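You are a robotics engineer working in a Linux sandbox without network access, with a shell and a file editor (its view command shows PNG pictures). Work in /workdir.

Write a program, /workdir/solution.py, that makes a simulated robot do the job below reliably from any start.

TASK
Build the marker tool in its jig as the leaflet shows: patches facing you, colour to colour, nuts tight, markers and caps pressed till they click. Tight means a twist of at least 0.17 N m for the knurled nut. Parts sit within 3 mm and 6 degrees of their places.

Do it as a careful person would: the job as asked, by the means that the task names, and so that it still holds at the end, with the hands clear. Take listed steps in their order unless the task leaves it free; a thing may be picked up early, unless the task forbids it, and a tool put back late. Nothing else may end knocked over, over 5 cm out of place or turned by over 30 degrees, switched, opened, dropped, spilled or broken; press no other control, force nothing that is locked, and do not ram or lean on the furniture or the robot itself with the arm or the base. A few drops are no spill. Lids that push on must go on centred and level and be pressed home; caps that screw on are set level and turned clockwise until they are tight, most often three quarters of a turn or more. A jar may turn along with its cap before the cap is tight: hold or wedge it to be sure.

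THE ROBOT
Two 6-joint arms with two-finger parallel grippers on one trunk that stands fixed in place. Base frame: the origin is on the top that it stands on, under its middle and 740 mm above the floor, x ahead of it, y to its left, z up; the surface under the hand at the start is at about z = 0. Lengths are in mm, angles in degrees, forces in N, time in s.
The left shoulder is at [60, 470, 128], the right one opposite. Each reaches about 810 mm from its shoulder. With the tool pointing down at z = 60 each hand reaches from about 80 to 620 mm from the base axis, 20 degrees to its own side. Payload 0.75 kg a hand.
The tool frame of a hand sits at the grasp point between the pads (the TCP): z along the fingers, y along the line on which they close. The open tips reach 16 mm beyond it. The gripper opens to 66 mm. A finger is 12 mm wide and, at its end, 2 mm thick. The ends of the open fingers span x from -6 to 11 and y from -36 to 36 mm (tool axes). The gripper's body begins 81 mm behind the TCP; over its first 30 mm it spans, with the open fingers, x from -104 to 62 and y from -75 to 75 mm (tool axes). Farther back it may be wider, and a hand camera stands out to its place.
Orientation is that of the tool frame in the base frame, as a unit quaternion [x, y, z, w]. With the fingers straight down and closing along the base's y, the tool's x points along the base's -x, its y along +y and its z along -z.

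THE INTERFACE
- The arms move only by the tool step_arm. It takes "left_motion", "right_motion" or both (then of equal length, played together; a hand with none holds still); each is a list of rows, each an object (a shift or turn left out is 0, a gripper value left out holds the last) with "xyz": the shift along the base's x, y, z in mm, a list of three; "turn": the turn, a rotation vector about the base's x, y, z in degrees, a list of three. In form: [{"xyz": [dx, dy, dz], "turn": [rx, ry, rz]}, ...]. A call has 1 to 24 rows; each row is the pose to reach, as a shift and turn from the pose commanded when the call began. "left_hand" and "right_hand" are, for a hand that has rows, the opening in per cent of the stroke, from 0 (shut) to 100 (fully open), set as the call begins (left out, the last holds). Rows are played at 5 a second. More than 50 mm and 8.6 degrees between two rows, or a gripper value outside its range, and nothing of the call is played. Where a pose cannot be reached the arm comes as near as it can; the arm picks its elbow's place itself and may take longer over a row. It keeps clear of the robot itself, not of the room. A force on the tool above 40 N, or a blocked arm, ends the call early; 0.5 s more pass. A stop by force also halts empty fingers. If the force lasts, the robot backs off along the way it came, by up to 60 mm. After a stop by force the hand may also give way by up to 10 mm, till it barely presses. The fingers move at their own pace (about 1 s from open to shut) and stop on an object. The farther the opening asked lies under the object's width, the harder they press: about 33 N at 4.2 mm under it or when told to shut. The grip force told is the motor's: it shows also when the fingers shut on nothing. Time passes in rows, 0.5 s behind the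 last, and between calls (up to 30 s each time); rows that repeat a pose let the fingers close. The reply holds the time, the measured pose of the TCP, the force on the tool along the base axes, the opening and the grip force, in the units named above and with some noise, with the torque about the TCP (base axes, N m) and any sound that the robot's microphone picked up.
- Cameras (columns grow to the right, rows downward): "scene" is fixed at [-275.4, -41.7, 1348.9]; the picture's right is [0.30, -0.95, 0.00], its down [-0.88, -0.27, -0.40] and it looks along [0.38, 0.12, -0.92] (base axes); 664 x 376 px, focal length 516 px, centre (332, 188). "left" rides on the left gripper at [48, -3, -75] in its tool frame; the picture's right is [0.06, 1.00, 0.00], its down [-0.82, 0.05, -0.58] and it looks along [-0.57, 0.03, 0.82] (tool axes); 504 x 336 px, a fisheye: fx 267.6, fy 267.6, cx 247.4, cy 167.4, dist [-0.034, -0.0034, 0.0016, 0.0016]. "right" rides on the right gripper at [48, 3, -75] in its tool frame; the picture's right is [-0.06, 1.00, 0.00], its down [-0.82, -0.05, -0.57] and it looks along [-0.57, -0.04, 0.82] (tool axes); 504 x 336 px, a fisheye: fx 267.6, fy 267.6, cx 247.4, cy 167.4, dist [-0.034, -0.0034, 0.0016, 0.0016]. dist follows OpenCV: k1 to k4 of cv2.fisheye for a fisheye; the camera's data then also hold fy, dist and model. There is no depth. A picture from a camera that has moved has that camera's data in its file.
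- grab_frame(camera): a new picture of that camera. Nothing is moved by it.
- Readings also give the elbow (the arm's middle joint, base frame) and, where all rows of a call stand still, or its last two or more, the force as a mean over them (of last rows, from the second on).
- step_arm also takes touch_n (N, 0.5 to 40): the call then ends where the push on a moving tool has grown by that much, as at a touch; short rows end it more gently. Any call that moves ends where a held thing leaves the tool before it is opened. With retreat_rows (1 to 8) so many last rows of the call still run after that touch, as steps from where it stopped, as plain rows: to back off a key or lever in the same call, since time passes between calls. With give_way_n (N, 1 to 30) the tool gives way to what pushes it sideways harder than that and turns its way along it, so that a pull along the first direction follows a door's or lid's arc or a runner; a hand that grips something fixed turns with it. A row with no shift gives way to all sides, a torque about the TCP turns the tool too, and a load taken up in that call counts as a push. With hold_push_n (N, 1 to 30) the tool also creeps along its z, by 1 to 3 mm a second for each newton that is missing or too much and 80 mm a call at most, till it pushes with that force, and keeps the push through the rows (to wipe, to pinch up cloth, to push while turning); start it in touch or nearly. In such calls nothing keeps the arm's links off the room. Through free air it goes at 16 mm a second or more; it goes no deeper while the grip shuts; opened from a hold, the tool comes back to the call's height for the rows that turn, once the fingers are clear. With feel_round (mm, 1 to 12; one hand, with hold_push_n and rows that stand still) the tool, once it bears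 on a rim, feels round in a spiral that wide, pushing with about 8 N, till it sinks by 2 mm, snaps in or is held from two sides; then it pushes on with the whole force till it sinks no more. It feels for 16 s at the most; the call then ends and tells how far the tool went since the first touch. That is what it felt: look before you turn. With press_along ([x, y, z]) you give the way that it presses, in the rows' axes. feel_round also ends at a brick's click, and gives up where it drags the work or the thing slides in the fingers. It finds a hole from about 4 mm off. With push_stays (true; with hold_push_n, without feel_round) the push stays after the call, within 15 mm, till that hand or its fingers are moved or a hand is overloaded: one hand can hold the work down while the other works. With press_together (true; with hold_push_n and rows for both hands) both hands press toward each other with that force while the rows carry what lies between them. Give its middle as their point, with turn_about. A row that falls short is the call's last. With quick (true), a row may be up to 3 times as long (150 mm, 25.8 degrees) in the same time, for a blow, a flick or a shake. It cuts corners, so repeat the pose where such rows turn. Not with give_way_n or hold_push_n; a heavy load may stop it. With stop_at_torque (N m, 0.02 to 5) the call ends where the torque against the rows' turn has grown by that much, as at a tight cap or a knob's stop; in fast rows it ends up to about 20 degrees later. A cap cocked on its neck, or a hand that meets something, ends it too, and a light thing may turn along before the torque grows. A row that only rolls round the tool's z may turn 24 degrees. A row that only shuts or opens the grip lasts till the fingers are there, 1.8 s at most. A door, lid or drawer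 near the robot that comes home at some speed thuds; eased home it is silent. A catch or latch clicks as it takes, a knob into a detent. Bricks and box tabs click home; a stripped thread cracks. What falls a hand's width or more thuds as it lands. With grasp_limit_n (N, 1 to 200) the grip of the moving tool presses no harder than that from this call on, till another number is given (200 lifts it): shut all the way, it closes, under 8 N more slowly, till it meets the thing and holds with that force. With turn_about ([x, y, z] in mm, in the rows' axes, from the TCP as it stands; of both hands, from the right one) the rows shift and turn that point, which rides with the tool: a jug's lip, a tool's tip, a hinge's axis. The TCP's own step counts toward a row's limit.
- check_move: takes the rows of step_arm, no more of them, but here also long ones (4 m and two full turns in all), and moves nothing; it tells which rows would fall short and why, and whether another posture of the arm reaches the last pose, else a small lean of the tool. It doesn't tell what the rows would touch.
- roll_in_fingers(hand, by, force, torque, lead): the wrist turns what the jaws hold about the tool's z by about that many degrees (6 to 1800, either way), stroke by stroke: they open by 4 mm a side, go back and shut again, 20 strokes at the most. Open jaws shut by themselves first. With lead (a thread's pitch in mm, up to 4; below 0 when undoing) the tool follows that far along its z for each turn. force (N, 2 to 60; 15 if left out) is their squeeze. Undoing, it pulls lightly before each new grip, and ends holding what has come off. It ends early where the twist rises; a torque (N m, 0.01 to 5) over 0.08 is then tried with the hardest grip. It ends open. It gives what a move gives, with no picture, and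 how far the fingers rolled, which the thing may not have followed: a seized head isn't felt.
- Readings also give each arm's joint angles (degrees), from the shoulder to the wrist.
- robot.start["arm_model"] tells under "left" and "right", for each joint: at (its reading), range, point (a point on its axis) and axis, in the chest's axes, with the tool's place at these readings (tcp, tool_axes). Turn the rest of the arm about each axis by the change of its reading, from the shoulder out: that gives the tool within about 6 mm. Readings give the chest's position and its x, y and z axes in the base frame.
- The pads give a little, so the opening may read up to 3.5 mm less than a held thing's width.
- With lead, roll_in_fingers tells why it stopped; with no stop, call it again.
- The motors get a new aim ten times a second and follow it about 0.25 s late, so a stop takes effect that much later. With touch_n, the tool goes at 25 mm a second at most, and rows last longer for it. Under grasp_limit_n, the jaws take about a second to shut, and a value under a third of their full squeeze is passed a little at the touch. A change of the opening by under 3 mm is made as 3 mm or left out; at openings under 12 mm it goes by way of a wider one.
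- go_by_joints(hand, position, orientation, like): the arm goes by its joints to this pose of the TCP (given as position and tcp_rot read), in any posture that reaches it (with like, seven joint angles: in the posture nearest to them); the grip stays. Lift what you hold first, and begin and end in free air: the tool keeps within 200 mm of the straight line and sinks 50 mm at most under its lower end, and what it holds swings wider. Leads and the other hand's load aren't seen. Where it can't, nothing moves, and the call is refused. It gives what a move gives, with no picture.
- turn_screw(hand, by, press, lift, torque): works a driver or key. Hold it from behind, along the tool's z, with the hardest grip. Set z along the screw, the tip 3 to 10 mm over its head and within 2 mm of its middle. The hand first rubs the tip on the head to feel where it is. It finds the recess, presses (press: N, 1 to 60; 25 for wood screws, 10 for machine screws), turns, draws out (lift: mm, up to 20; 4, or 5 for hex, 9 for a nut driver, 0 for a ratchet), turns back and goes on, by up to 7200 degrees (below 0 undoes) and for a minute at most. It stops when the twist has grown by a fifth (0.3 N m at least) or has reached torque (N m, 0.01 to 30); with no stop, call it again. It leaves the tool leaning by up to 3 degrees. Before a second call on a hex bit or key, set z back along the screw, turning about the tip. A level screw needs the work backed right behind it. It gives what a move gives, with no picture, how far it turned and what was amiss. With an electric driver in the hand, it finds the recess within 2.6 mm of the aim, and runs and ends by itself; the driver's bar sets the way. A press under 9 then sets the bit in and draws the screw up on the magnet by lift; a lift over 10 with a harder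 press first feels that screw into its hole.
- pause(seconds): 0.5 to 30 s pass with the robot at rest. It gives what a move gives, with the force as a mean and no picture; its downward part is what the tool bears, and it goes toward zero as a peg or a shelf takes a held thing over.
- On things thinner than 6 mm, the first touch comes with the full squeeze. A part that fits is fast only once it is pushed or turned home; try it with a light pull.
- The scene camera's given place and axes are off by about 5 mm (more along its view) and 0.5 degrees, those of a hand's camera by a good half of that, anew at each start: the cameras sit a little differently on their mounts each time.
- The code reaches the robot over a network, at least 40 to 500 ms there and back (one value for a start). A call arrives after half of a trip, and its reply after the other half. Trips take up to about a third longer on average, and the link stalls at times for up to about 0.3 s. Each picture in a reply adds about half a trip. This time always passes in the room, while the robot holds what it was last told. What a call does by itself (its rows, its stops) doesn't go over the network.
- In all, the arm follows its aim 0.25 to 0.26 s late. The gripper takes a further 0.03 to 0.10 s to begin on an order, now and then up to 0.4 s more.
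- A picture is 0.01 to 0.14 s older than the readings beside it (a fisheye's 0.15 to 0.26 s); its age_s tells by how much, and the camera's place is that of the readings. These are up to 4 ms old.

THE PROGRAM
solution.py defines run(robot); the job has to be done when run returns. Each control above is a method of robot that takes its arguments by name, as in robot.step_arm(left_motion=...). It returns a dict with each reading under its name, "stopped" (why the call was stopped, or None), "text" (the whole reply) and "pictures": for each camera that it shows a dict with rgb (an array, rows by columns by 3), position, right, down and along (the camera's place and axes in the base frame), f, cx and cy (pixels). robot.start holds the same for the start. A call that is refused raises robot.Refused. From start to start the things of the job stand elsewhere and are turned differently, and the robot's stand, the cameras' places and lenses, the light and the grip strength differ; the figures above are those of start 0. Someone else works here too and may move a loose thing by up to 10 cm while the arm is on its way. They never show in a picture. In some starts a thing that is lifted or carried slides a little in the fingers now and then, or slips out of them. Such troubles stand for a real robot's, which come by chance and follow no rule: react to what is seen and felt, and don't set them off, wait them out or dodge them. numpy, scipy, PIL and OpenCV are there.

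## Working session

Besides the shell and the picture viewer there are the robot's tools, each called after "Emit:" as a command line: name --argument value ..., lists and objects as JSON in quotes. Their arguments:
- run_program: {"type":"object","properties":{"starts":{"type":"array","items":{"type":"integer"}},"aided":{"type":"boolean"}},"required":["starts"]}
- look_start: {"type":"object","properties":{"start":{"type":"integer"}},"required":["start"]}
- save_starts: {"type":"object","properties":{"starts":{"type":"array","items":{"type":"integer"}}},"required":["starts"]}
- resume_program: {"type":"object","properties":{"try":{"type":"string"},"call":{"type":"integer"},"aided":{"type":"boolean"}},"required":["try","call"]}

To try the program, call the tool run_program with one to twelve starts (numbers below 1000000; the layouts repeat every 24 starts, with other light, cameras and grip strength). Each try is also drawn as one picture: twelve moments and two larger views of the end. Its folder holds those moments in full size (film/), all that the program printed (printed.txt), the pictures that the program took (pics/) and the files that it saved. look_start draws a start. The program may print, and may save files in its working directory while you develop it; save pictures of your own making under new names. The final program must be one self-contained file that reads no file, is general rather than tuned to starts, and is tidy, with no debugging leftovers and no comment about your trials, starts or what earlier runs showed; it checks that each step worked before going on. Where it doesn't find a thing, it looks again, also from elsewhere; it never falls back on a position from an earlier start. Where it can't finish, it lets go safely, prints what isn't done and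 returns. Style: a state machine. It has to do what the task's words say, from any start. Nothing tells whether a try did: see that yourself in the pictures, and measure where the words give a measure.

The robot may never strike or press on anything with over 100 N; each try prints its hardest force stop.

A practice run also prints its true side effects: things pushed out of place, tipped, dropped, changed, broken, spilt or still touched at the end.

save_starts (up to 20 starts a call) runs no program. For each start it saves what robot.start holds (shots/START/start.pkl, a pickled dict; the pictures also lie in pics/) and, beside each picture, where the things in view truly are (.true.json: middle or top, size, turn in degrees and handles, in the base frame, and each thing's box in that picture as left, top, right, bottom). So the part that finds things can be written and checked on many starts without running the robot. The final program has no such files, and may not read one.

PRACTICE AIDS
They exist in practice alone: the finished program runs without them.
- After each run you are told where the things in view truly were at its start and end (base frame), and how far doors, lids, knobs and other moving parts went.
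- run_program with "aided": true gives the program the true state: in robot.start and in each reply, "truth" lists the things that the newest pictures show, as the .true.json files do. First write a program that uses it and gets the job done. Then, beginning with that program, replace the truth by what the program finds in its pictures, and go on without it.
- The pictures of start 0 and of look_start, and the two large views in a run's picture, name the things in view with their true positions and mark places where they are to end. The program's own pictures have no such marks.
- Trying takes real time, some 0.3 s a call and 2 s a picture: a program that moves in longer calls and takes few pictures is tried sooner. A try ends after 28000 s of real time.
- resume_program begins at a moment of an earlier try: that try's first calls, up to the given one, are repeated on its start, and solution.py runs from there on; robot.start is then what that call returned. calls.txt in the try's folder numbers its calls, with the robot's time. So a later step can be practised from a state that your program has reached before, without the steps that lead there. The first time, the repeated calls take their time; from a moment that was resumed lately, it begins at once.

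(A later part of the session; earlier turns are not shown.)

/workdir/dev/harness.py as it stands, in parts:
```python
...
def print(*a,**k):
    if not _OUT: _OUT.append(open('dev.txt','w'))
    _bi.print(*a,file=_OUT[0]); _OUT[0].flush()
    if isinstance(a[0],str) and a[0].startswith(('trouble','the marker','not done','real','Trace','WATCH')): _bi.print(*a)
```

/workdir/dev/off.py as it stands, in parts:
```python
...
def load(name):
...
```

Emit:
run_program --starts '[313,315,317,319,321,323,325,328,330,332,333,335]'

```text
start 313: the program ran to its end; ended at 1485 s after 913 calls; force stops 0; side effects: none; picture: runs/069_start313/film.png
truly, at the start (base frame, mm): tool housing middle [350.0, 177.0, 49.0], turned 102.0 degrees; retaining plate middle [346.0, 405.0, 21.0], turned -90.0 degrees; coil spring middle [199.0, 491.0, 15.0], turned 166.0 degrees; orange plunger middle [416.0, 440.0, 25.0], turned -72.0 degrees; coil spring middle [417.0, 302.0, 15.0], turned 154.0 degrees; purple plunger middle [486.0, 471.0, 25.0], turned 17.0 degrees; coil spring middle [488.0, 198.0, 15.0], turned 161.0 degrees; teal plunger middle [427.0, 366.0, 25.0], turned -158.0 degrees; orange marker middle [341.0, -84.0, 69.0], turned 103.0 degrees; orange marker cap middle [131.0, -10.0, 8.0], turned 113.0 degrees; purple marker middle [353.0, -135.0, 69.0], turned 103.0 degrees; purple marker cap middle [358.0, 53.0, 8.0], turned 179.0 degrees; teal marker middle [329.0, -34.0, 69.0], turned 103.0 degrees; teal marker cap middle [277.0, 179.0, 18.0], turned -86.0 degrees; knurled nut middle [439.0, -31.0, 8.0], turned 172.0 degrees; knurled nut middle [489.0, -46.0, 8.0], turned -167.0 degrees
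truly, at the end (base frame, mm): tool housing middle [270.0, 165.0, 59.0], turned -90.0 degrees; retaining plate middle [271.0, 165.0, 95.0], turned -90.0 degrees; orange plunger middle [270.0, 194.0, 81.0], turned -160.0 degrees; purple plunger middle [270.0, 164.0, 81.0], turned -74.0 degrees; teal plunger middle [270.0, 135.0, 81.0], turned 159.0 degrees; orange marker middle [270.0, 194.0, 127.0], turned 77.0 degrees; orange marker cap middle [270.0, 194.0, 175.0], turned 44.0 degrees; purple marker middle [270.0, 164.0, 127.0], turned -14.0 degrees; purple marker cap middle [270.0, 164.0, 175.0], turned 120.0 degrees; teal marker middle [270.0, 135.0, 127.0], turned 106.0 degrees; teal marker cap middle [270.0, 135.0, 175.0], turned -123.0 degrees; knurled nut middle [270.0, 231.0, 108.0], turned -129.0 degrees; knurled nut middle [270.0, 99.0, 108.0], turned -89.0 degrees; contour slice middle [325.0, -360.0, 31.0], turned -91.0 degrees; peg board middle [315.0, 405.0, 10.0], turned -90.0 degrees; contour slice middle [435.0, -360.0, 43.0], turned -89.0 degrees
trouble: the spring does not go in
trouble: the purple plunger does not go in
trouble: the plate does not go in
trouble: the teal cap does not go in
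trouble: the teal cap does not go in
trouble: the teal cap does not go in
trouble: the orange cap does not go in
the marker tool is built

start 315: the program ran to its end; ended at 1436 s after 905 calls; force stops 0; side effects: none; picture: runs/069_start315/film.png
truly, at the start (base frame, mm): tool housing middle [405.0, 240.0, 49.0], turned 66.0 degrees; retaining plate middle [346.0, 455.0, 21.0], turned -90.0 degrees; coil spring middle [108.0, 318.0, 15.0], turned -109.0 degrees; orange plunger middle [439.0, 446.0, 25.0], turned 24.0 degrees; coil spring middle [205.0, 583.0, 15.0], turned 71.0 degrees; purple plunger middle [410.0, 391.0, 25.0], turned 24.0 degrees; coil spring middle [216.0, 464.0, 15.0], turned -175.0 degrees; teal plunger middle [528.0, 526.0, 25.0], turned -178.0 degrees; orange marker middle [346.0, -59.0, 69.0], turned 88.0 degrees; orange marker cap middle [272.0, 186.0, 18.0], turned -166.0 degrees; purple marker middle [345.0, -111.0, 69.0], turned 88.0 degrees; purple marker cap middle [377.0, 111.0, 8.0], turned -145.0 degrees; teal marker middle [348.0, -8.0, 69.0], turned 88.0 degrees; teal marker cap middle [164.0, 208.0, 8.0], turned 63.0 degrees; knurled nut middle [182.0, 82.0, 8.0], turned 176.0 degrees; knurled nut middle [414.0, 3.0, 8.0], turned 62.0 degrees
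truly, at the end (base frame, mm): tool housing middle [270.0, 215.0, 59.0], turned -90.0 degrees; retaining plate middle [271.0, 214.0, 95.0], turned -90.0 degrees; orange plunger middle [271.0, 244.0, 81.0], turned -73.0 degrees; purple plunger middle [270.0, 214.0, 81.0], turned -103.0 degrees; teal plunger middle [270.0, 184.0, 81.0], turned 100.0 degrees; orange marker middle [271.0, 244.0, 127.0], turned 76.0 degrees; orange marker cap middle [271.0, 244.0, 175.0], turned 75.0 degrees; purple marker middle [270.0, 214.0, 127.0], turned 46.0 degrees; purple marker cap middle [270.0, 214.0, 175.0], turned 33.0 degrees; teal marker middle [270.0, 184.0, 127.0], turned 105.0 degrees; teal marker cap middle [270.0, 184.0, 175.0], turned -139.0 degrees; knurled nut middle [270.0, 281.0, 108.0], turned 174.0 degrees; knurled nut middle [270.0, 149.0, 108.0], turned -91.0 degrees; peg board middle [315.0, 455.0, 10.0], turned -90.0 degrees; clamp bar middle [368.0, -541.0, 8.0], turned -91.0 degrees; contour slice middle [325.0, -310.0, 31.0], turned -91.0 degrees
trouble: the spring does not go in
trouble: the spring does not go in
trouble: the spring does not go in
trouble: the plate does not go in
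trouble: the plate does not go in
trouble: the purple cap is not where it was thought to be
the marker tool is built

start 317: the program ran to its end; ended at 684 s after 289 calls; force stops 0; side effects: none; picture: runs/069_start317/film.png
truly, at the start (base frame, mm): tool housing middle [49.0, 255.0, 49.0], turned 60.0 degrees; retaining plate middle [283.0, 457.0, 21.0], turned -74.0 degrees; coil spring middle [226.0, 123.0, 25.0], turned -66.0 degrees; orange plunger middle [365.0, 319.0, 25.0], turned 4.0 degrees; coil spring middle [256.0, 271.0, 25.0], turned 71.0 degrees; purple plunger middle [411.0, 193.0, 25.0], turned 56.0 degrees; coil spring middle [310.0, 229.0, 15.0], turned 153.0 degrees; teal plunger middle [476.0, 496.0, 25.0], turned 54.0 degrees; orange marker middle [367.0, -70.0, 69.0], turned 93.0 degrees; orange marker cap middle [274.0, -157.0, 13.0], turned 146.0 degrees; purple marker middle [370.0, -122.0, 69.0], turned 93.0 degrees; purple marker cap middle [158.0, 177.0, 8.0], turned -147.0 degrees; teal marker middle [364.0, -18.0, 69.0], turned 93.0 degrees; teal marker cap middle [124.0, 57.0, 8.0], turned 163.0 degrees; knurled nut middle [117.0, -4.0, 8.0], turned -34.0 degrees; knurled nut middle [429.0, -107.0, 8.0], turned 2.0 degrees
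truly, at the end (base frame, mm): tool housing middle [153.0, 219.0, 31.0], turned 74.0 degrees; retaining plate middle [283.0, 457.0, 21.0], turned -74.0 degrees; coil spring middle [360.0, 104.0, 15.0], turned -51.0 degrees; orange plunger middle [365.0, 319.0, 25.0], turned 4.0 degrees; purple plunger middle [411.0, 193.0, 25.0], turned 56.0 degrees; coil spring middle [310.0, 229.0, 15.0], turned 153.0 degrees; teal plunger middle [476.0, 496.0, 25.0], turned 54.0 degrees; orange marker middle [367.0, -70.0, 69.0], turned 93.0 degrees; orange marker cap middle [274.0, -157.0, 13.0], turned 146.0 degrees; purple marker middle [370.0, -122.0, 69.0], turned 93.0 degrees; teal marker middle [364.0, -18.0, 69.0], turned 93.0 degrees; teal marker cap middle [124.0, 57.0, 8.0], turned 163.0 degrees; knurled nut middle [117.0, -4.0, 8.0], turned -34.0 degrees; knurled nut middle [429.0, -107.0, 8.0], turned 2.0 degrees; contour slice middle [275.0, -360.0, 31.0], turned -91.0 degrees; peg board middle [253.0, 449.0, 10.0], turned -74.0 degrees
trouble: the left arm was stopped: stopped in row 7 (left hand): the held thing left the tool; the commanded pose is now the measured one
trouble: the housing was not found
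trouble: the housing was not found
trouble: the housing was not found
trouble: the housing was not found
trouble: the housing was not found
not done: housing, spring, spring, spring, teal plunger, purple plunger, orange plunger, plate, nut, nut, teal marker, purple marker, orange marker, teal cap, purple cap, orange cap

start 319: the program ran to its end; ended at 1728 s after 854 calls; force stops 0; side effects: none; picture: runs/069_start319/film.png
truly, at the start (base frame, mm): tool housing middle [402.0, 156.0, 49.0], turned -86.0 degrees; retaining plate middle [274.0, 467.0, 21.0], turned -123.0 degrees; coil spring middle [167.0, 177.0, 15.0], turned -55.0 degrees; orange plunger middle [360.0, 338.0, 25.0], turned 92.0 degrees; coil spring middle [394.0, 267.0, 15.0], turned 94.0 degrees; purple plunger middle [414.0, 421.0, 25.0], turned 173.0 degrees; coil spring middle [462.0, 285.0, 15.0], turned -128.0 degrees; teal plunger middle [383.0, 486.0, 25.0], turned 123.0 degrees; orange marker middle [404.0, -52.0, 69.0], turned 77.0 degrees; orange marker cap middle [123.0, 119.0, 8.0], turned -172.0 degrees; purple marker middle [392.0, -103.0, 69.0], turned 77.0 degrees; purple marker cap middle [196.0, 272.0, 8.0], turned 69.0 degrees; teal marker middle [416.0, -2.0, 69.0], turned 77.0 degrees; teal marker cap middle [305.0, 271.0, 18.0], turned -116.0 degrees; knurled nut middle [156.0, -89.0, 8.0], turned 148.0 degrees; knurled nut middle [496.0, -118.0, 8.0], turned 31.0 degrees
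truly, at the end (base frame, mm): tool housing middle [270.0, 215.0, 59.0], turned -90.0 degrees; retaining plate middle [270.0, 215.0, 95.0], turned 90.0 degrees; orange plunger middle [270.0, 245.0, 81.0], turned 7.0 degrees; purple plunger middle [270.0, 215.0, 81.0], turned 86.0 degrees; teal plunger middle [270.0, 184.0, 81.0], turned 65.0 degrees; orange marker middle [270.0, 245.0, 127.0], turned 76.0 degrees; orange marker cap middle [270.0, 245.0, 175.0], turned 48.0 degrees; purple marker middle [270.0, 215.0, 127.0], turned 45.0 degrees; purple marker cap middle [270.0, 215.0, 175.0], turned 92.0 degrees; teal marker middle [270.0, 184.0, 127.0], turned 75.0 degrees; teal marker cap middle [270.0, 184.0, 175.0], turned -149.0 degrees; knurled nut middle [270.0, 281.0, 108.0], turned 180.0 degrees; knurled nut middle [270.0, 149.0, 108.0], turned -27.0 degrees; peg board middle [248.0, 484.0, 10.0], turned -123.0 degrees; clamp bar middle [368.0, -541.0, 8.0], turned -91.0 degrees; contour slice middle [325.0, -310.0, 31.0], turned -91.0 degrees
trouble: the teal cap is not where it was
trouble: the spring does not go in
trouble: the nut is not where it was
trouble: the nut does not go onto its stud
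trouble: the nut is not seated
trouble: the purple cap does not go in
trouble: the orange cap lies the other way round
the marker tool is built

start 321: the program ran to its end; ended at 1933 s after 1097 calls; force stops 0; side effects: none; picture: runs/069_start321/film.png
truly, at the start (base frame, mm): tool housing middle [297.0, 197.0, 50.0], turned -170.0 degrees; retaining plate middle [362.0, 357.0, 21.0], turned -85.0 degrees; coil spring middle [471.0, 394.0, 15.0], turned -152.0 degrees; orange plunger middle [373.0, 111.0, 25.0], turned -126.0 degrees; coil spring middle [210.0, 297.0, 10.0], turned 175.0 degrees; purple plunger middle [532.0, 439.0, 25.0], turned 92.0 degrees; coil spring middle [199.0, 16.0, 15.0], turned -132.0 degrees; teal plunger middle [264.0, 535.0, 25.0], turned 165.0 degrees; orange marker middle [364.0, -85.0, 69.0], turned 98.0 degrees; orange marker cap middle [122.0, -114.0, 8.0], turned -155.0 degrees; purple marker middle [371.0, -137.0, 69.0], turned 98.0 degrees; purple marker cap middle [483.0, -212.0, 8.0], turned 40.0 degrees; teal marker middle [357.0, -34.0, 69.0], turned 98.0 degrees; teal marker cap middle [331.0, 51.0, 8.0], turned -81.0 degrees; knurled nut middle [283.0, 119.0, 8.0], turned 53.0 degrees; knurled nut middle [89.0, 56.0, 8.0], turned 158.0 degrees
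truly, at the end (base frame, mm): tool housing middle [220.0, 165.0, 59.0], turned -90.0 degrees; retaining plate middle [219.0, 165.0, 95.0], turned -90.0 degrees; orange plunger middle [219.0, 194.0, 81.0], turned -163.0 degrees; purple plunger middle [219.0, 165.0, 81.0], turned -57.0 degrees; teal plunger middle [220.0, 134.0, 81.0], turned 136.0 degrees; orange marker middle [219.0, 194.0, 127.0], turned 45.0 degrees; orange marker cap middle [219.0, 194.0, 175.0], turned 76.0 degrees; purple marker middle [219.0, 165.0, 127.0], turned 0.0 degrees; purple marker cap middle [219.0, 165.0, 175.0], turned 86.0 degrees; teal marker middle [220.0, 134.0, 127.0], turned 105.0 degrees; teal marker cap middle [220.0, 134.0, 175.0], turned -164.0 degrees; knurled nut middle [220.0, 99.0, 108.0], turned 60.0 degrees; knurled nut middle [220.0, 231.0, 108.0], turned -67.0 degrees; contour slice middle [275.0, -360.0, 31.0], turned -91.0 degrees; contour slice middle [385.0, -360.0, 43.0], turned -89.0 degrees; peg board middle [331.0, 354.0, 10.0], turned -85.0 degrees
trouble: the teal plunger does not go in
trouble: the nut is not where it was
trouble: the purple cap keeps being set aside
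trouble: the purple cap does not go in
trouble: the orange cap keeps being set aside
the marker tool is built

start 323: the program ran to its end; ended at 1243 s after 749 calls; force stops 0; side effects: none; picture: runs/069_start323/film.png
truly, at the start (base frame, mm): tool housing middle [400.0, 175.0, 49.0], turned 168.0 degrees; retaining plate middle [373.0, 479.0, 21.0], turned -81.0 degrees; coil spring middle [455.0, 411.0, 15.0], turned -134.0 degrees; orange plunger middle [444.0, 462.0, 25.0], turned 92.0 degrees; coil spring middle [230.0, 141.0, 25.0], turned 89.0 degrees; purple plunger middle [493.0, 495.0, 25.0], turned -94.0 degrees; coil spring middle [110.0, 353.0, 15.0], turned -20.0 degrees; teal plunger middle [339.0, 325.0, 25.0], turned 165.0 degrees; orange marker middle [405.0, -73.0, 69.0], turned 67.0 degrees; orange marker cap middle [93.0, 223.0, 8.0], turned 144.0 degrees; purple marker middle [385.0, -121.0, 69.0], turned 67.0 degrees; purple marker cap middle [329.0, 88.0, 8.0], turned 8.0 degrees; teal marker middle [425.0, -25.0, 69.0], turned 67.0 degrees; teal marker cap middle [399.0, 88.0, 8.0], turned 34.0 degrees; knurled nut middle [359.0, 252.0, 8.0], turned 161.0 degrees; knurled nut middle [90.0, -55.0, 8.0], turned 104.0 degrees
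truly, at the end (base frame, mm): tool housing middle [270.0, 214.0, 59.0], turned -90.0 degrees; retaining plate middle [270.0, 215.0, 95.0], turned -90.0 degrees; orange plunger middle [271.0, 245.0, 81.0], turned 5.0 degrees; purple plunger middle [270.0, 215.0, 81.0], turned 147.0 degrees; teal plunger middle [271.0, 184.0, 81.0], turned 74.0 degrees; orange marker middle [271.0, 245.0, 127.0], turned 62.0 degrees; orange marker cap middle [271.0, 245.0, 175.0], turned 59.0 degrees; purple marker middle [270.0, 215.0, 127.0], turned 45.0 degrees; purple marker cap middle [270.0, 215.0, 175.0], turned 61.0 degrees; teal marker middle [271.0, 184.0, 127.0], turned 61.0 degrees; teal marker cap middle [271.0, 184.0, 175.0], turned -35.0 degrees; knurled nut middle [270.0, 149.0, 108.0], turned 17.0 degrees; knurled nut middle [270.0, 281.0, 108.0], turned 0.0 degrees; peg board middle [343.0, 474.0, 10.0], turned -81.0 degrees; clamp bar middle [368.0, -541.0, 8.0], turned -91.0 degrees; contour slice middle [325.0, -310.0, 31.0], turned -91.0 degrees
trouble: the teal cap is not where it was
trouble: the teal cap is not where it was thought to be
trouble: the purple cap does not go in
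the marker tool is built

start 325: the program ran to its end; ended at 1698 s after 831 calls; force stops 0; side effects: none; picture: runs/069_start325/film.png
truly, at the start (base frame, mm): tool housing middle [137.0, 210.0, 49.0], turned -98.0 degrees; retaining plate middle [341.0, 410.0, 21.0], turned -77.0 degrees; coil spring middle [167.0, 327.0, 15.0], turned -154.0 degrees; orange plunger middle [443.0, 466.0, 25.0], turned 131.0 degrees; coil spring middle [398.0, 86.0, 15.0], turned 173.0 degrees; purple plunger middle [516.0, 425.0, 25.0], turned -108.0 degrees; coil spring middle [437.0, 298.0, 15.0], turned -105.0 degrees; teal plunger middle [354.0, 231.0, 25.0], turned -96.0 degrees; orange marker middle [322.0, -94.0, 69.0], turned 89.0 degrees; orange marker cap middle [457.0, -89.0, 8.0], turned 95.0 degrees; purple marker middle [321.0, -146.0, 69.0], turned 89.0 degrees; purple marker cap middle [278.0, 135.0, 18.0], turned 146.0 degrees; teal marker middle [323.0, -42.0, 69.0], turned 89.0 degrees; teal marker cap middle [443.0, 168.0, 8.0], turned -38.0 degrees; knurled nut middle [194.0, -238.0, 8.0], turned 127.0 degrees; knurled nut middle [410.0, -77.0, 8.0], turned 48.0 degrees
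truly, at the end (base frame, mm): tool housing middle [270.0, 165.0, 59.0], turned -90.0 degrees; retaining plate middle [270.0, 164.0, 95.0], turned -90.0 degrees; orange plunger middle [270.0, 195.0, 81.0], turned 44.0 degrees; purple plunger middle [270.0, 165.0, 81.0], turned 150.0 degrees; teal plunger middle [270.0, 135.0, 81.0], turned -154.0 degrees; orange marker middle [270.0, 195.0, 127.0], turned 76.0 degrees; orange marker cap middle [270.0, 195.0, 175.0], turned 45.0 degrees; purple marker middle [270.0, 165.0, 127.0], turned 46.0 degrees; purple marker cap middle [270.0, 165.0, 175.0], turned 91.0 degrees; teal marker middle [270.0, 135.0, 127.0], turned 90.0 degrees; teal marker cap middle [270.0, 135.0, 175.0], turned -122.0 degrees; knurled nut middle [270.0, 99.0, 108.0], turned -107.0 degrees; knurled nut middle [270.0, 231.0, 108.0], turned 14.0 degrees; peg board middle [310.0, 404.0, 10.0], turned -77.0 degrees; contour slice middle [325.0, -360.0, 31.0], turned -91.0 degrees; thumb nut middle [235.0, -350.0, 8.0], turned 90.0 degrees
trouble: the nut does not go onto its stud
trouble: the nut does not go onto its stud
trouble: the nut does not go onto its stud
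trouble: the nut does not go onto its stud
trouble: the nut is not where it was
the marker tool is built

start 328: the program ran to its end; ended at 1382 s after 794 calls; force stops 0; side effects: none; picture: runs/069_start328/film.png
truly, at the start (base frame, mm): tool housing middle [368.0, 217.0, 49.0], turned 179.0 degrees; retaining plate middle [292.0, 443.0, 21.0], turned -98.0 degrees; coil spring middle [188.0, 485.0, 10.0], turned 78.0 degrees; orange plunger middle [503.0, 562.0, 25.0], turned 63.0 degrees; coil spring middle [398.0, 512.0, 15.0], turned -155.0 degrees; purple plunger middle [423.0, 389.0, 25.0], turned -136.0 degrees; coil spring middle [389.0, 302.0, 15.0], turned -158.0 degrees; teal plunger middle [480.0, 374.0, 25.0], turned -171.0 degrees; orange marker middle [303.0, -70.0, 69.0], turned 77.0 degrees; orange marker cap middle [230.0, -169.0, 8.0], turned 106.0 degrees; purple marker middle [291.0, -120.0, 69.0], turned 77.0 degrees; purple marker cap middle [416.0, 94.0, 8.0], turned 105.0 degrees; teal marker middle [315.0, -19.0, 69.0], turned 77.0 degrees; teal marker cap middle [473.0, 57.0, 8.0], turned -105.0 degrees; knurled nut middle [348.0, 77.0, 8.0], turned 102.0 degrees; knurled nut middle [248.0, 77.0, 8.0], turned -144.0 degrees
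truly, at the end (base frame, mm): tool housing middle [270.0, 215.0, 59.0], turned -90.0 degrees; retaining plate middle [270.0, 214.0, 95.0], turned 90.0 degrees; orange plunger middle [271.0, 244.0, 81.0], turned 30.0 degrees; purple plunger middle [271.0, 214.0, 81.0], turned 148.0 degrees; teal plunger middle [271.0, 185.0, 81.0], turned 147.0 degrees; orange marker middle [271.0, 244.0, 127.0], turned 61.0 degrees; orange marker cap middle [271.0, 244.0, 175.0], turned 11.0 degrees; purple marker middle [271.0, 214.0, 127.0], turned 60.0 degrees; purple marker cap middle [271.0, 214.0, 175.0], turned 95.0 degrees; teal marker middle [271.0, 185.0, 127.0], turned 89.0 degrees; teal marker cap middle [271.0, 185.0, 175.0], turned -120.0 degrees; knurled nut middle [270.0, 281.0, 108.0], turned 62.0 degrees; knurled nut middle [270.0, 149.0, 108.0], turned -122.0 degrees; peg board middle [262.0, 448.0, 10.0], turned -98.0 degrees; clamp bar middle [368.0, -541.0, 8.0], turned -91.0 degrees; contour slice middle [325.0, -310.0, 31.0], turned -91.0 degrees
trouble: the orange cap is not where it was thought to be
the marker tool is built

start 330: the program ran to its end; ended at 1712 s after 856 calls; force stops 0; side effects: none; picture: runs/069_start330/film.png
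truly, at the start (base frame, mm): tool housing middle [316.0, 216.0, 49.0], turned -126.0 degrees; retaining plate middle [368.0, 437.0, 21.0], turned -94.0 degrees; coil spring middle [221.0, 419.0, 15.0], turned 71.0 degrees; orange plunger middle [467.0, 469.0, 25.0], turned -12.0 degrees; coil spring middle [308.0, 319.0, 10.0], turned 168.0 degrees; purple plunger middle [447.0, 172.0, 25.0], turned 167.0 degrees; coil spring middle [83.0, 325.0, 15.0], turned 21.0 degrees; teal plunger middle [400.0, 588.0, 25.0], turned -98.0 degrees; orange marker middle [395.0, 24.0, 69.0], turned 106.0 degrees; orange marker cap middle [267.0, -132.0, 8.0], turned 171.0 degrees; purple marker middle [410.0, -26.0, 69.0], turned 106.0 degrees; purple marker cap middle [172.0, 59.0, 8.0], turned 34.0 degrees; teal marker middle [381.0, 74.0, 69.0], turned 106.0 degrees; teal marker cap middle [245.0, 27.0, 8.0], turned -51.0 degrees; knurled nut middle [86.0, 106.0, 8.0], turned 22.0 degrees; knurled nut middle [110.0, 56.0, 8.0], turned -87.0 degrees
truly, at the end (base frame, mm): tool housing middle [220.0, 215.0, 59.0], turned -90.0 degrees; retaining plate middle [220.0, 214.0, 95.0], turned -90.0 degrees; orange plunger middle [219.0, 244.0, 81.0], turned -120.0 degrees; purple plunger middle [219.0, 215.0, 81.0], turned 164.0 degrees; teal plunger middle [220.0, 185.0, 81.0], turned -123.0 degrees; orange marker middle [219.0, 244.0, 127.0], turned 92.0 degrees; orange marker cap middle [219.0, 244.0, 175.0], turned 74.0 degrees; purple marker middle [219.0, 215.0, 127.0], turned 76.0 degrees; purple marker cap middle [219.0, 215.0, 175.0], turned 118.0 degrees; teal marker middle [220.0, 185.0, 127.0], turned 105.0 degrees; teal marker cap middle [220.0, 185.0, 175.0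], turned -150.0 degrees; knurled nut middle [220.0, 281.0, 108.0], turned -15.0 degrees; knurled nut middle [220.0, 149.0, 108.0], turned 162.0 degrees; peg board middle [337.0, 439.0, 10.0], turned -94.0 degrees; clamp bar middle [318.0, -541.0, 8.0], turned -91.0 degrees; clamp bar middle [366.0, -549.0, 8.0], turned -89.0 degrees
trouble: the spring does not go in
trouble: the spring does not go in
trouble: the orange cap does not go in
the marker tool is built

start 332: the program ran to its end; ended at 1536 s after 893 calls; force stops 0; side effects: none; picture: runs/069_start332/film.png
truly, at the start (base frame, mm): tool housing middle [330.0, 143.0, 49.0], turned -2.0 degrees; retaining plate middle [278.0, 410.0, 21.0], turned -92.0 degrees; coil spring middle [175.0, 538.0, 15.0], turned 35.0 degrees; orange plunger middle [63.0, 311.0, 25.0], turned 77.0 degrees; coil spring middle [235.0, 550.0, 15.0], turned 13.0 degrees; purple plunger middle [406.0, 472.0, 25.0], turned -58.0 degrees; coil spring middle [129.0, 183.0, 15.0], turned -171.0 degrees; teal plunger middle [372.0, 355.0, 25.0], turned -150.0 degrees; orange marker middle [341.0, -78.0, 69.0], turned 90.0 degrees; orange marker cap middle [77.0, -12.0, 8.0], turned -79.0 degrees; purple marker middle [340.0, -130.0, 69.0], turned 90.0 degrees; purple marker cap middle [401.0, 242.0, 8.0], turned -90.0 degrees; teal marker middle [341.0, -26.0, 69.0], turned 90.0 degrees; teal marker cap middle [135.0, 8.0, 8.0], turned 20.0 degrees; knurled nut middle [212.0, -45.0, 8.0], turned 133.0 degrees; knurled nut middle [402.0, -121.0, 8.0], turned 143.0 degrees
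truly, at the end (base frame, mm): tool housing middle [220.0, 164.0, 59.0], turned -90.0 degrees; retaining plate middle [220.0, 164.0, 95.0], turned -90.0 degrees; orange plunger middle [220.0, 195.0, 81.0], turned -127.0 degrees; purple plunger middle [220.0, 164.0, 81.0], turned -150.0 degrees; teal plunger middle [220.0, 134.0, 81.0], turned 153.0 degrees; orange marker middle [220.0, 195.0, 127.0], turned 32.0 degrees; orange marker cap middle [220.0, 195.0, 175.0], turned 74.0 degrees; purple marker middle [220.0, 164.0, 127.0], turned 0.0 degrees; purple marker cap middle [220.0, 164.0, 175.0], turned 9.0 degrees; teal marker middle [220.0, 134.0, 127.0], turned 92.0 degrees; teal marker cap middle [220.0, 134.0, 175.0], turned 31.0 degrees; knurled nut middle [220.0, 231.0, 108.0], turned -177.0 degrees; knurled nut middle [220.0, 99.0, 108.0], turned -150.0 degrees; contour slice middle [275.0, -360.0, 31.0], turned -91.0 degrees; contour slice middle [385.0, -360.0, 43.0], turned -89.0 degrees; peg board middle [247.0, 411.0, 10.0], turned -92.0 degrees
trouble: the spring is not where it was
trouble: there is no way to take the spring
trouble: the plate does not go in
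trouble: the teal cap does not go in
trouble: the teal cap does not go in
trouble: the teal cap does not go in
trouble: the teal cap does not go in
trouble: the purple cap does not go in
trouble: the purple cap does not go in
trouble: the purple cap does not go in
the marker tool is built

start 333: the program ran to its end; ended at 1251 s after 743 calls; force stops 0; side effects: none; picture: runs/069_start333/film.png
truly, at the start (base frame, mm): tool housing middle [306.0, 169.0, 49.0], turned 122.0 degrees; retaining plate middle [296.0, 405.0, 21.0], turned -90.0 degrees; coil spring middle [154.0, 188.0, 10.0], turned 86.0 degrees; orange plunger middle [356.0, 486.0, 25.0], turned 37.0 degrees; coil spring middle [63.0, 188.0, 15.0], turned -150.0 degrees; purple plunger middle [365.0, 425.0, 25.0], turned -79.0 degrees; coil spring middle [360.0, 315.0, 15.0], turned 29.0 degrees; teal plunger middle [77.0, 281.0, 25.0], turned 57.0 degrees; orange marker middle [319.0, -90.0, 69.0], turned 55.0 degrees; orange marker cap middle [362.0, 37.0, 8.0], turned -123.0 degrees; purple marker middle [289.0, -132.0, 69.0], turned 55.0 degrees; purple marker cap middle [98.0, 190.0, 8.0], turned 141.0 degrees; teal marker middle [349.0, -48.0, 69.0], turned 55.0 degrees; teal marker cap middle [264.0, -194.0, 8.0], turned 22.0 degrees; knurled nut middle [113.0, 87.0, 8.0], turned 63.0 degrees; knurled nut middle [76.0, -57.0, 8.0], turned -175.0 degrees
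truly, at the end (base frame, mm): tool housing middle [220.0, 165.0, 59.0], turned -90.0 degrees; retaining plate middle [220.0, 164.0, 95.0], turned -90.0 degrees; orange plunger middle [220.0, 194.0, 81.0], turned -25.0 degrees; purple plunger middle [220.0, 165.0, 81.0], turned -136.0 degrees; teal plunger middle [220.0, 134.0, 81.0], turned 56.0 degrees; orange marker middle [220.0, 194.0, 127.0], turned 2.0 degrees; orange marker cap middle [220.0, 194.0, 175.0], turned 135.0 degrees; purple marker middle [220.0, 165.0, 127.0], turned 1.0 degrees; purple marker cap middle [220.0, 165.0, 175.0], turned -170.0 degrees; teal marker middle [220.0, 134.0, 127.0], turned 75.0 degrees; teal marker cap middle [220.0, 134.0, 175.0], turned -24.0 degrees; knurled nut middle [220.0, 231.0, 108.0], turned -16.0 degrees; knurled nut middle [220.0, 99.0, 108.0], turned 73.0 degrees; contour slice middle [275.0, -360.0, 31.0], turned -91.0 degrees; peg board middle [265.0, 405.0, 10.0], turned -90.0 degrees; contour slice middle [385.0, -360.0, 43.0], turned -89.0 degrees
trouble: the purple cap is not where it was thought to be
the marker tool is built

start 335: the program ran to its end; ended at 1423 s after 824 calls; force stops 0; side effects: none; picture: runs/069_start335/film.png
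truly, at the start (base frame, mm): tool housing middle [315.0, 189.0, 49.0], turned 98.0 degrees; retaining plate middle [348.0, 437.0, 21.0], turned -78.0 degrees; coil spring middle [300.0, 450.0, 23.0], turned 116.0 degrees; orange plunger middle [419.0, 299.0, 25.0], turned -145.0 degrees; coil spring middle [53.0, 257.0, 15.0], turned -93.0 degrees; purple plunger middle [53.0, 313.0, 25.0], turned 80.0 degrees; coil spring middle [427.0, 102.0, 15.0], turned 131.0 degrees; teal plunger middle [374.0, 69.0, 25.0], turned -21.0 degrees; orange marker middle [377.0, -75.0, 69.0], turned 100.0 degrees; orange marker cap middle [170.0, 18.0, 8.0], turned -68.0 degrees; purple marker middle [385.0, -126.0, 69.0], turned 100.0 degrees; purple marker cap middle [307.0, 48.0, 8.0], turned -60.0 degrees; teal marker middle [368.0, -23.0, 69.0], turned 100.0 degrees; teal marker cap middle [398.0, 232.0, 8.0], turned 21.0 degrees; knurled nut middle [54.0, -174.0, 8.0], turned -16.0 degrees; knurled nut middle [67.0, 199.0, 8.0], turned 40.0 degrees
truly, at the end (base frame, mm): tool housing middle [220.0, 165.0, 59.0], turned -90.0 degrees; retaining plate middle [220.0, 164.0, 95.0], turned -90.0 degrees; orange plunger middle [219.0, 195.0, 81.0], turned 166.0 degrees; purple plunger middle [220.0, 165.0, 81.0], turned -128.0 degrees; teal plunger middle [220.0, 134.0, 81.0], turned -156.0 degrees; orange marker middle [219.0, 195.0, 127.0], turned 60.0 degrees; orange marker cap middle [220.0, 195.0, 175.0], turned 52.0 degrees; purple marker middle [220.0, 165.0, 127.0], turned -14.0 degrees; purple marker cap middle [220.0, 165.0, 175.0], turned 92.0 degrees; teal marker middle [220.0, 134.0, 127.0], turned 90.0 degrees; teal marker cap middle [220.0, 135.0, 175.0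], turned 163.0 degrees; knurled nut middle [220.0, 231.0, 108.0], turned -131.0 degrees; knurled nut middle [220.0, 99.0, 108.0], turned 13.0 degrees; contour slice middle [275.0, -360.0, 31.0], turned -91.0 degrees; peg board middle [318.0, 431.0, 10.0], turned -78.0 degrees; contour slice middle [385.0, -360.0, 43.0], turned -89.0 degrees
trouble: the spring does not go in
trouble: the plate does not go in
trouble: the plate does not go in
trouble: the plate does not go in
trouble: the teal cap does not go in
trouble: the purple cap is not where it was thought to be
the marker tool is built
```

View /workdir/runs/069_start317/film.png

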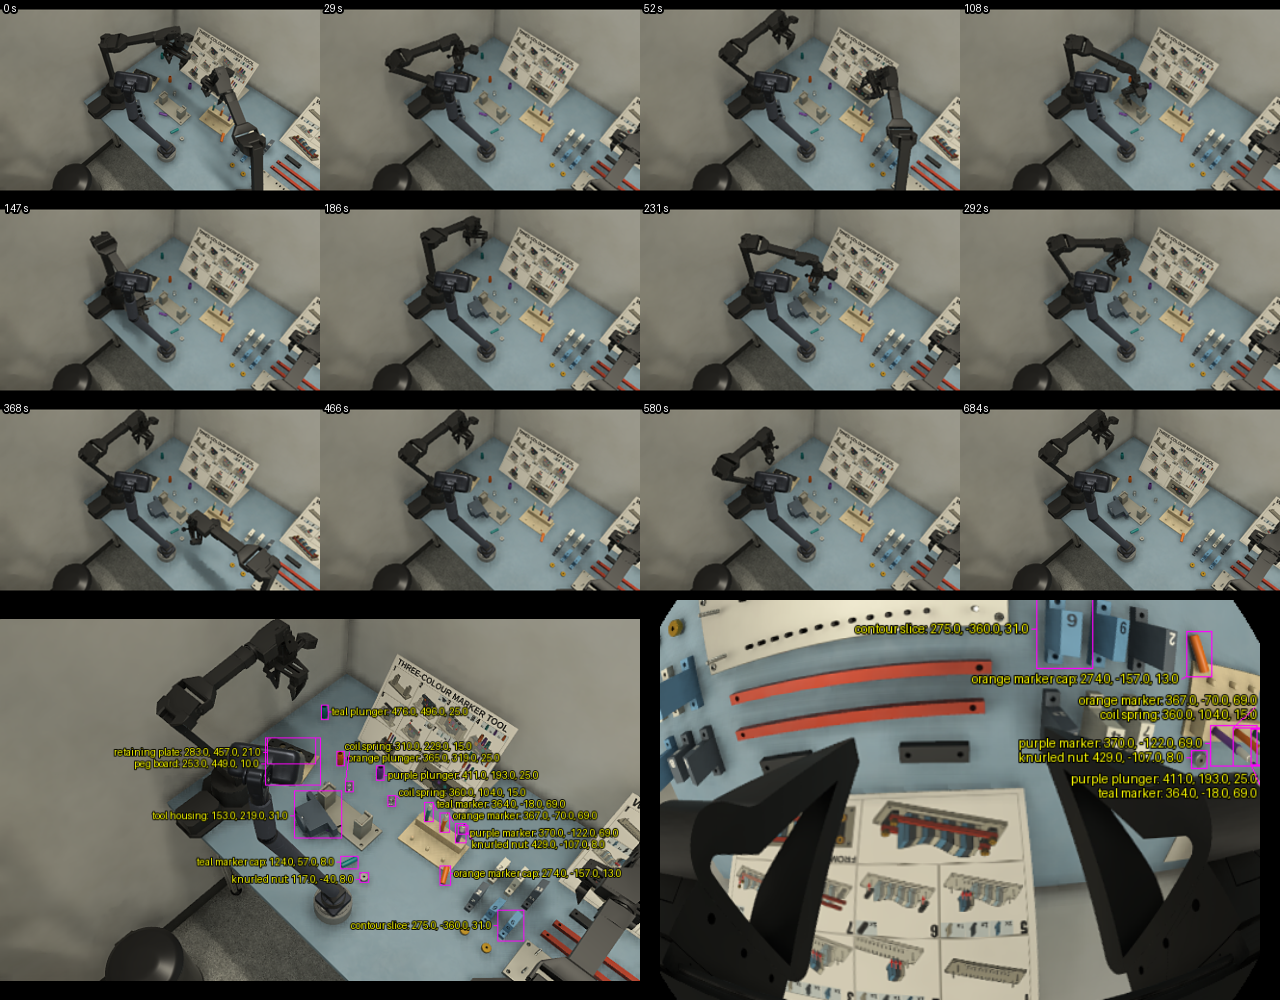

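```bash
cd /workdir; ls runs/069_start317 runs/069_start317/film | head -40; ls runs/069_start317/pics | wc -l; grep -n -i "left the tool\|heard\|thud" runs/069_start317/calls.txt | cut -c1-250; sed -n 60,125p runs/069_start317/calls.txt | cut -c1-110
```

```text
runs/069_start317:
calls.txt
film
film.png
pics
printed.txt
solution.py

runs/069_start317/film:
00_0s.png
01_29s.png
02_52s.png
03_108s.png
04_147s.png
05_186s.png
06_231s.png
07_292s.png
08_368s.png
09_466s.png
10_580s.png
11_684s.png
244
60 131.0 s grab_frame
61 133.6 s step_arm
62 135.3 s step_arm
63 135.4 s grab_frame
64 136.6 s step_arm
65 138.0 s step_arm
66 138.9 s step_arm
67 140.3 s step_arm
68 142.3 s step_arm
69 146.6 s step_arm
70 148.0 s step_arm
71 148.1 s grab_frame
72 149.6 s step_arm
73 149.6 s grab_frame
74 151.1 s step_arm
75 152.7 s step_arm
76 154.5 s step_arm
77 154.6 s grab_frame
78 157.7 s step_arm
79 158.7 s step_arm
80 160.8 s step_arm
81 161.6 s go_by_joints
82 165.3 s step_arm
83 166.7 s step_arm
84 166.7 s grab_frame
85 169.4 s step_arm
86 169.5 s grab_frame
87 172.0 s step_arm
88 172.0 s grab_frame
89 174.7 s step_arm
90 174.8 s grab_frame
91 180.8 s step_arm
92 180.9 s grab_frame
93 185.7 s step_arm
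94 185.7 s grab_frame
95 190.6 s step_arm
96 190.6 s grab_frame
97 194.3 s step_arm
98 194.4 s grab_frame
99 200.5 s step_arm
100 202.1 s step_arm
101 202.1 s grab_frame
102 208.0 s step_arm
103 210.4 s step_arm
104 210.4 s grab_frame
105 216.3 s step_arm
106 217.9 s step_arm
107 218.0 s grab_frame
108 222.7 s step_arm
109 222.8 s grab_frame
110 227.1 s step_arm
111 227.2 s grab_frame
112 230.6 s step_arm
113 230.7 s grab_frame
114 234.6 s step_arm
115 234.6 s grab_frame
116 239.3 s step_arm
117 239.4 s grab_frame
118 243.7 s step_arm
119 243.7 s grab_frame
120 248.2 s step_arm
121 248.2 s grab_frame
122 251.8 s step_arm
123 257.3 s step_arm
124 257.4 s grab_frame
125 262.9 s step_arm
```

```bash
cd /workdir; ls runs/069_start317/pics | grep png | sed -n 24,40p | tr '\n' ' '; python3 - <<'E'
import cv2,glob,numpy as np
fs=sorted(glob.glob('runs/069_start317/pics/*.png'))
fs=[f for f in fs if 60<=int(f.split('/')[-1].split('_')[0])<=90][:9]
print(fs)
ims=[(255*np.clip(cv2.imread(f)[::-1,::-1]*1.5/255,0,1)**0.8).astype(np.uint8).copy() for f in fs]
for f,i in zip(fs,ims): cv2.putText(i,f.split('/')[-1],(5,20),0,0.6,(0,255,255),2)
while len(ims)<9: ims.append(ims[0]*0)
cv2.imwrite('v/a.png',np.vstack([np.hstack(ims[k:k+3]) for k in (0,3,6)]))
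E
```

```text
061_left.png 063_left.png 067_left.png 069_left.png 074_left.png 078_left.png 087_left.png 089_left.png 094_left.png 102_left.png 104_left.png 106_left.png 109_left.png 111_left.png 114_left.png 116_left.png 118_left.png ['runs/069_start317/pics/061_left.png', 'runs/069_start317/pics/063_left.png', 'runs/069_start317/pics/067_left.png', 'runs/069_start317/pics/069_left.png', 'runs/069_start317/pics/074_left.png', 'runs/069_start317/pics/078_left.png', 'runs/069_start317/pics/087_left.png', 'runs/069_start317/pics/089_left.png']
```

```bash
cd /workdir; python3 - <<'E'
import cv2,glob,numpy as np
fs=sorted(glob.glob('runs/069_start317/pics/*.png'))
fs=[f for f in fs if 74<=int(f.split('/')[-1].split('_')[0])<=112][:9]
ims=[(255*np.clip(cv2.imread(f)[::-1,::-1]*1.5/255,0,1)**0.8).astype(np.uint8).copy() for f in fs]
for f,i in zip(fs,ims): cv2.putText(i,f.split('/')[-1],(5,20),0,0.6,(0,255,255),2)
while len(ims)<9: ims.append(ims[0]*0)
cv2.imwrite('v/a.png',np.vstack([np.hstack(ims[k:k+3]) for k in (0,3,6)]))
E
for r in runs/06[4-8]*; do f=$r/printed.txt; [ -f $r/dev.txt ] && f=$r/dev.txt; python3 - "$f" <<'E'
import sys,re
L=open(sys.argv[1]).read().splitlines(); part=None
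for l in L:
    m=re.match(r'^([a-z ]+?) (left|right) .*cost',l)
    if m: part=m.group(1)+' '+m.group(2)
    if 'left the tool' in l and l.startswith('trouble') or 'has left the fingers' in l: print(sys.argv[1].split('/')[1],part,l[9:60],'=>',[x for x in L if x.startswith(('the marker tool','not done'))][-1:][0][:20] if any(x.startswith(('the marker tool','not done')) for x in L) else '?')
E
done
```

```text
064_start216 plate left the left arm was stopped: stopped in row 6 (left ha => the marker tool is b
065_start224 nut left the left arm was stopped: stopped in row 6 (left ha => the marker tool is b
066_start260 plate left the left arm was stopped: stopped in row 5 (left ha => not done: plate, nut
067_start269 nut right the right arm was stopped: stopped in row 7 (right  => not done: nut, teal 
068_start288 housing left the left arm was stopped: stopped in row 6 (left ha => the marker tool is b
068_start294 housing left the left arm was stopped: stopped in row 6 (left ha => the marker tool is b
```

View /workdir/v/a.png

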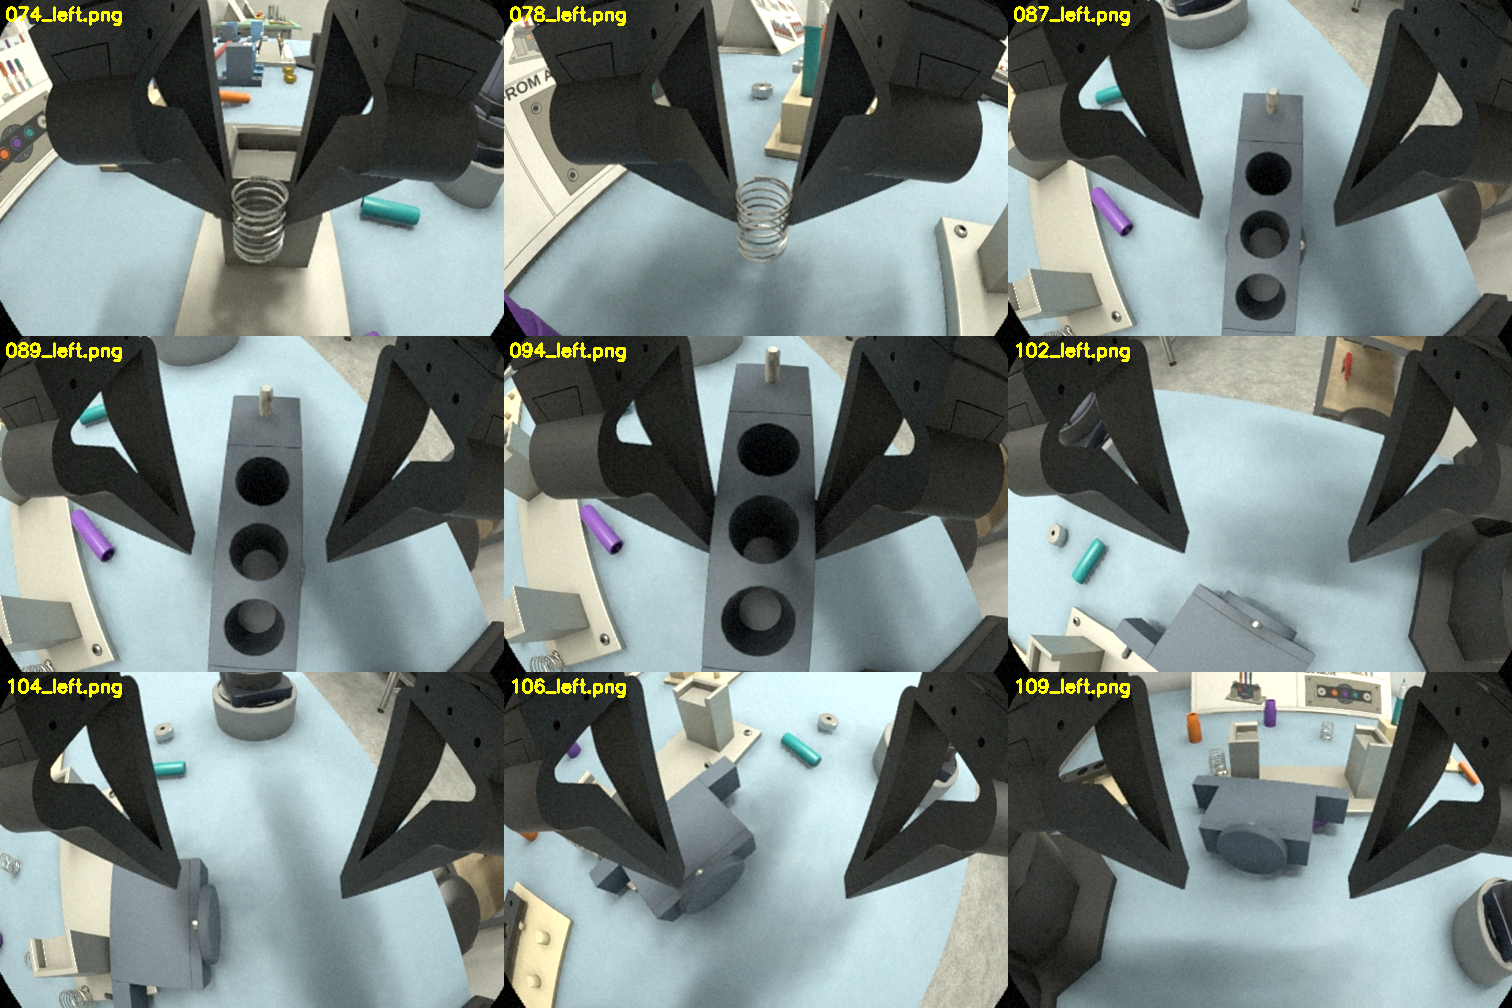

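```bash
cd /workdir; grep -E "^(purple|orange|teal) cap (left|right)|inspect .*cap|^trouble" runs/067_start273/printed.txt | cut -c1-120; echo; for r in runs/06[5-8]*; do f=$r/printed.txt; [ -f $r/dev.txt ] && f=$r/dev.txt; grep -E "cap (left|right) aside" $f | awk -v r=$r '{c[$1]++} END{for(k in c) if(c[k]>2) print r,k,c[k]}'; done; ls runs/069_start321/pics | grep -c png; tail -1 runs/069_start321/calls.txt; python3 - <<'E'
import cv2,glob,numpy as np,json
fs=sorted(glob.glob('runs/069_start321/pics/*.png'),key=lambda f:int(f.split('/')[-1].split('_')[0]))
print(open(fs[-1].replace('.png','.json')).read()[:600])
E
```

```text
trouble: the orange plunger does not go in
trouble: the plate does not go in
trouble: the plate does not go in
  inspect teal cap [332.05  50.48   9.98] [ 0.15 -0.99  0.  ] 2 0.89
teal cap left aside cost 4.3 lean 90 35.2 35.2
  inspect teal cap [362.7  118.28  10.4 ] [0.01 1.   0.01] 2 0.92
teal cap left  cost 14.3 lean 55 35.2 35.2
trouble: the teal cap does not go in
trouble: the teal cap does not go in
trouble: the teal cap does not go in
  inspect purple cap [ 481.72 -214.18    9.48] [-0.77 -0.64  0.01] 2 0.86
purple cap right aside cost 4.8 lean 90 35.2 35.2
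  inspect purple cap [138.74 -21.28   7.24] [ 1.   -0.03  0.01] 2 0.44
purple cap left  cost 15.3 lean 55 35.2 35.2
  inspect orange cap [ 122.3  -114.04    9.86] [0.91 0.42 0.02] 2 1.01
orange cap right aside cost 4.0 lean 90 35.2 35.2
  inspect orange cap [139.   -21.32   8.05] [1.   0.   0.01] 2 0.95
orange cap left  cost 14.2 lean 55 35.2 35.2

263
1097 1933.2 s step_arm
{"position": [286.0, 311.1, 218.9], "right": [0.8785, -0.4723, -0.0709], "down": [0.0803, -0.0004, 0.9968], "along": [-0.4708, -0.8815, 0.0376], "f": 267.6, "cx": 247.4, "cy": 167.4, "fy": 267.6, "dist": [-0.034, -0.0034, 0.0016, 0.0016], "model": "fisheye", "age_s": 0.197}
```

```bash
cd /workdir; python3 - <<'E'
import cv2,glob,numpy as np,json
fs=sorted(glob.glob('runs/069_start321/pics/*.png'),key=lambda f:int(f.split('/')[-1].split('_')[0]))
for f in fs[-112:]:
    j=json.load(open(f.replace('.png','.json'))); print(f.split('/')[-1][:-4].replace('_left','L').replace('_right','R'),np.round(j['position']).astype(int).tolist(),end='; ')
E
```

```text
675L [348, -30, 144]; 678L [318, 135, 144]; 681L [325, 89, 136]; 683L [324, 90, 114]; 688L [326, 91, 139]; 692L [362, 44, 105]; 701L [361, -2, 138]; 704L [357, 166, 142]; 708L [363, 124, 142]; 710L [362, 110, 122]; 716L [364, 98, 152]; 719L [125, 134, 242]; 721L [122, 134, 220]; 734L [90, 134, 216]; 739R [569, -178, 145]; 742R [449, -240, 156]; 745R [470, -219, 143]; 747R [468, -220, 121]; 754R [465, -224, 143]; 757R [114, -17, 110]; 766L [97, -20, 156]; 769L [225, -16, 143]; 775R [136, -104, 107]; 777R [139, -94, 92]; 782R [139, -88, 118]; 785R [136, -90, 84]; 794L [96, -18, 152]; 797L [225, -15, 138]; 801R [133, -85, 122]; 803R [134, -79, 104]; 809R [135, -76, 128]; 812R [136, -77, 92]; 820L [100, -19, 154]; 823L [227, -17, 141]; 827R [134, -40, 140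]; 829R [132, -41, 121]; 833R [130, -45, 149]; 836R [136, -47, 108]; 845L [97, -18, 158]; 848L [226, -17, 144]; 852R [135, -87, 121]; 854R [135, -82, 104]; 859R [136, -78, 131]; 862R [134, -76, 94]; 870L [100, -18, 158]; 873L [225, -15, 137]; 878R [138, -92, 121]; 880R [136, -85, 104]; 887R [135, -77, 131]; 890R [134, -75, 95]; 900L [226, 16, 204]; 902L [163, 74, 206]; 904L [121, 5, 226]; 906L [111, -22, 226]; 909L [293, -25, 149]; 912L [92, -32, 197]; 915L [161, -30, 142]; 917L [150, -31, 127]; 923L [143, -30, 153]; 928L [319, 194, 226]; 931L [319, 194, 205]; 937L [320, 194, 227]; 939L [319, 194, 203]; 950L [359, 202, 194]; 953R [45, -151, 147]; 956R [203, -75, 141]; 959R [155, -97, 132]; 961R [159, -98, 112]; 967R [156, -100, 140]; 971R [99, -14, 106]; 981L [99, -24, 159]; 984L [223, -18, 141]; 989R [140, -92, 119]; 991R [133, -84, 103]; 997R [130, -78, 133]; 1000R [135, -74, 97]; 1008L [95, -22, 158]; 1011L [224, -17, 143]; 1015R [136, -87, 119]; 1017R [134, -81, 103]; 1023R [132, -77, 129]; 1026R [132, -76, 93]; 1034L [98, -18, 157]; 1037L [224, -14, 144]; 1041R [133, -81, 122]; 1043R [135, -77, 104]; 1050R [132, -72, 130]; 1053R [134, -76, 94]; 1061L [98, -20, 154]; 1064L [225, -16, 143]; 1069R [139, -105, 107]; 1071R [136, -96, 92]; 1075R [134, -88, 118]; 1078R [135, -88, 82]; 1086L [98, -17, 158]; 1089L [225, -16, 145]; 1093R [137, -100, 108]; 1095R [134, -95, 92]; 1101R [136, -88, 119]; 1104R [135, -90, 83]; 1114L [223, 17, 207]; 1116L [162, 72, 206]; 1118L [122, 4, 226]; 1121L [112, -22, 226]; 1124L [294, -15, 150]; 1127L [92, -19, 198]; 1130L [185, -20, 140]; 1132L [172, -18, 124]; 1138L [161, -19, 154]; 1142L [269, 282, 242]; 1144L [270, 281, 222]; 1158L [286, 311, 219]; 
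```

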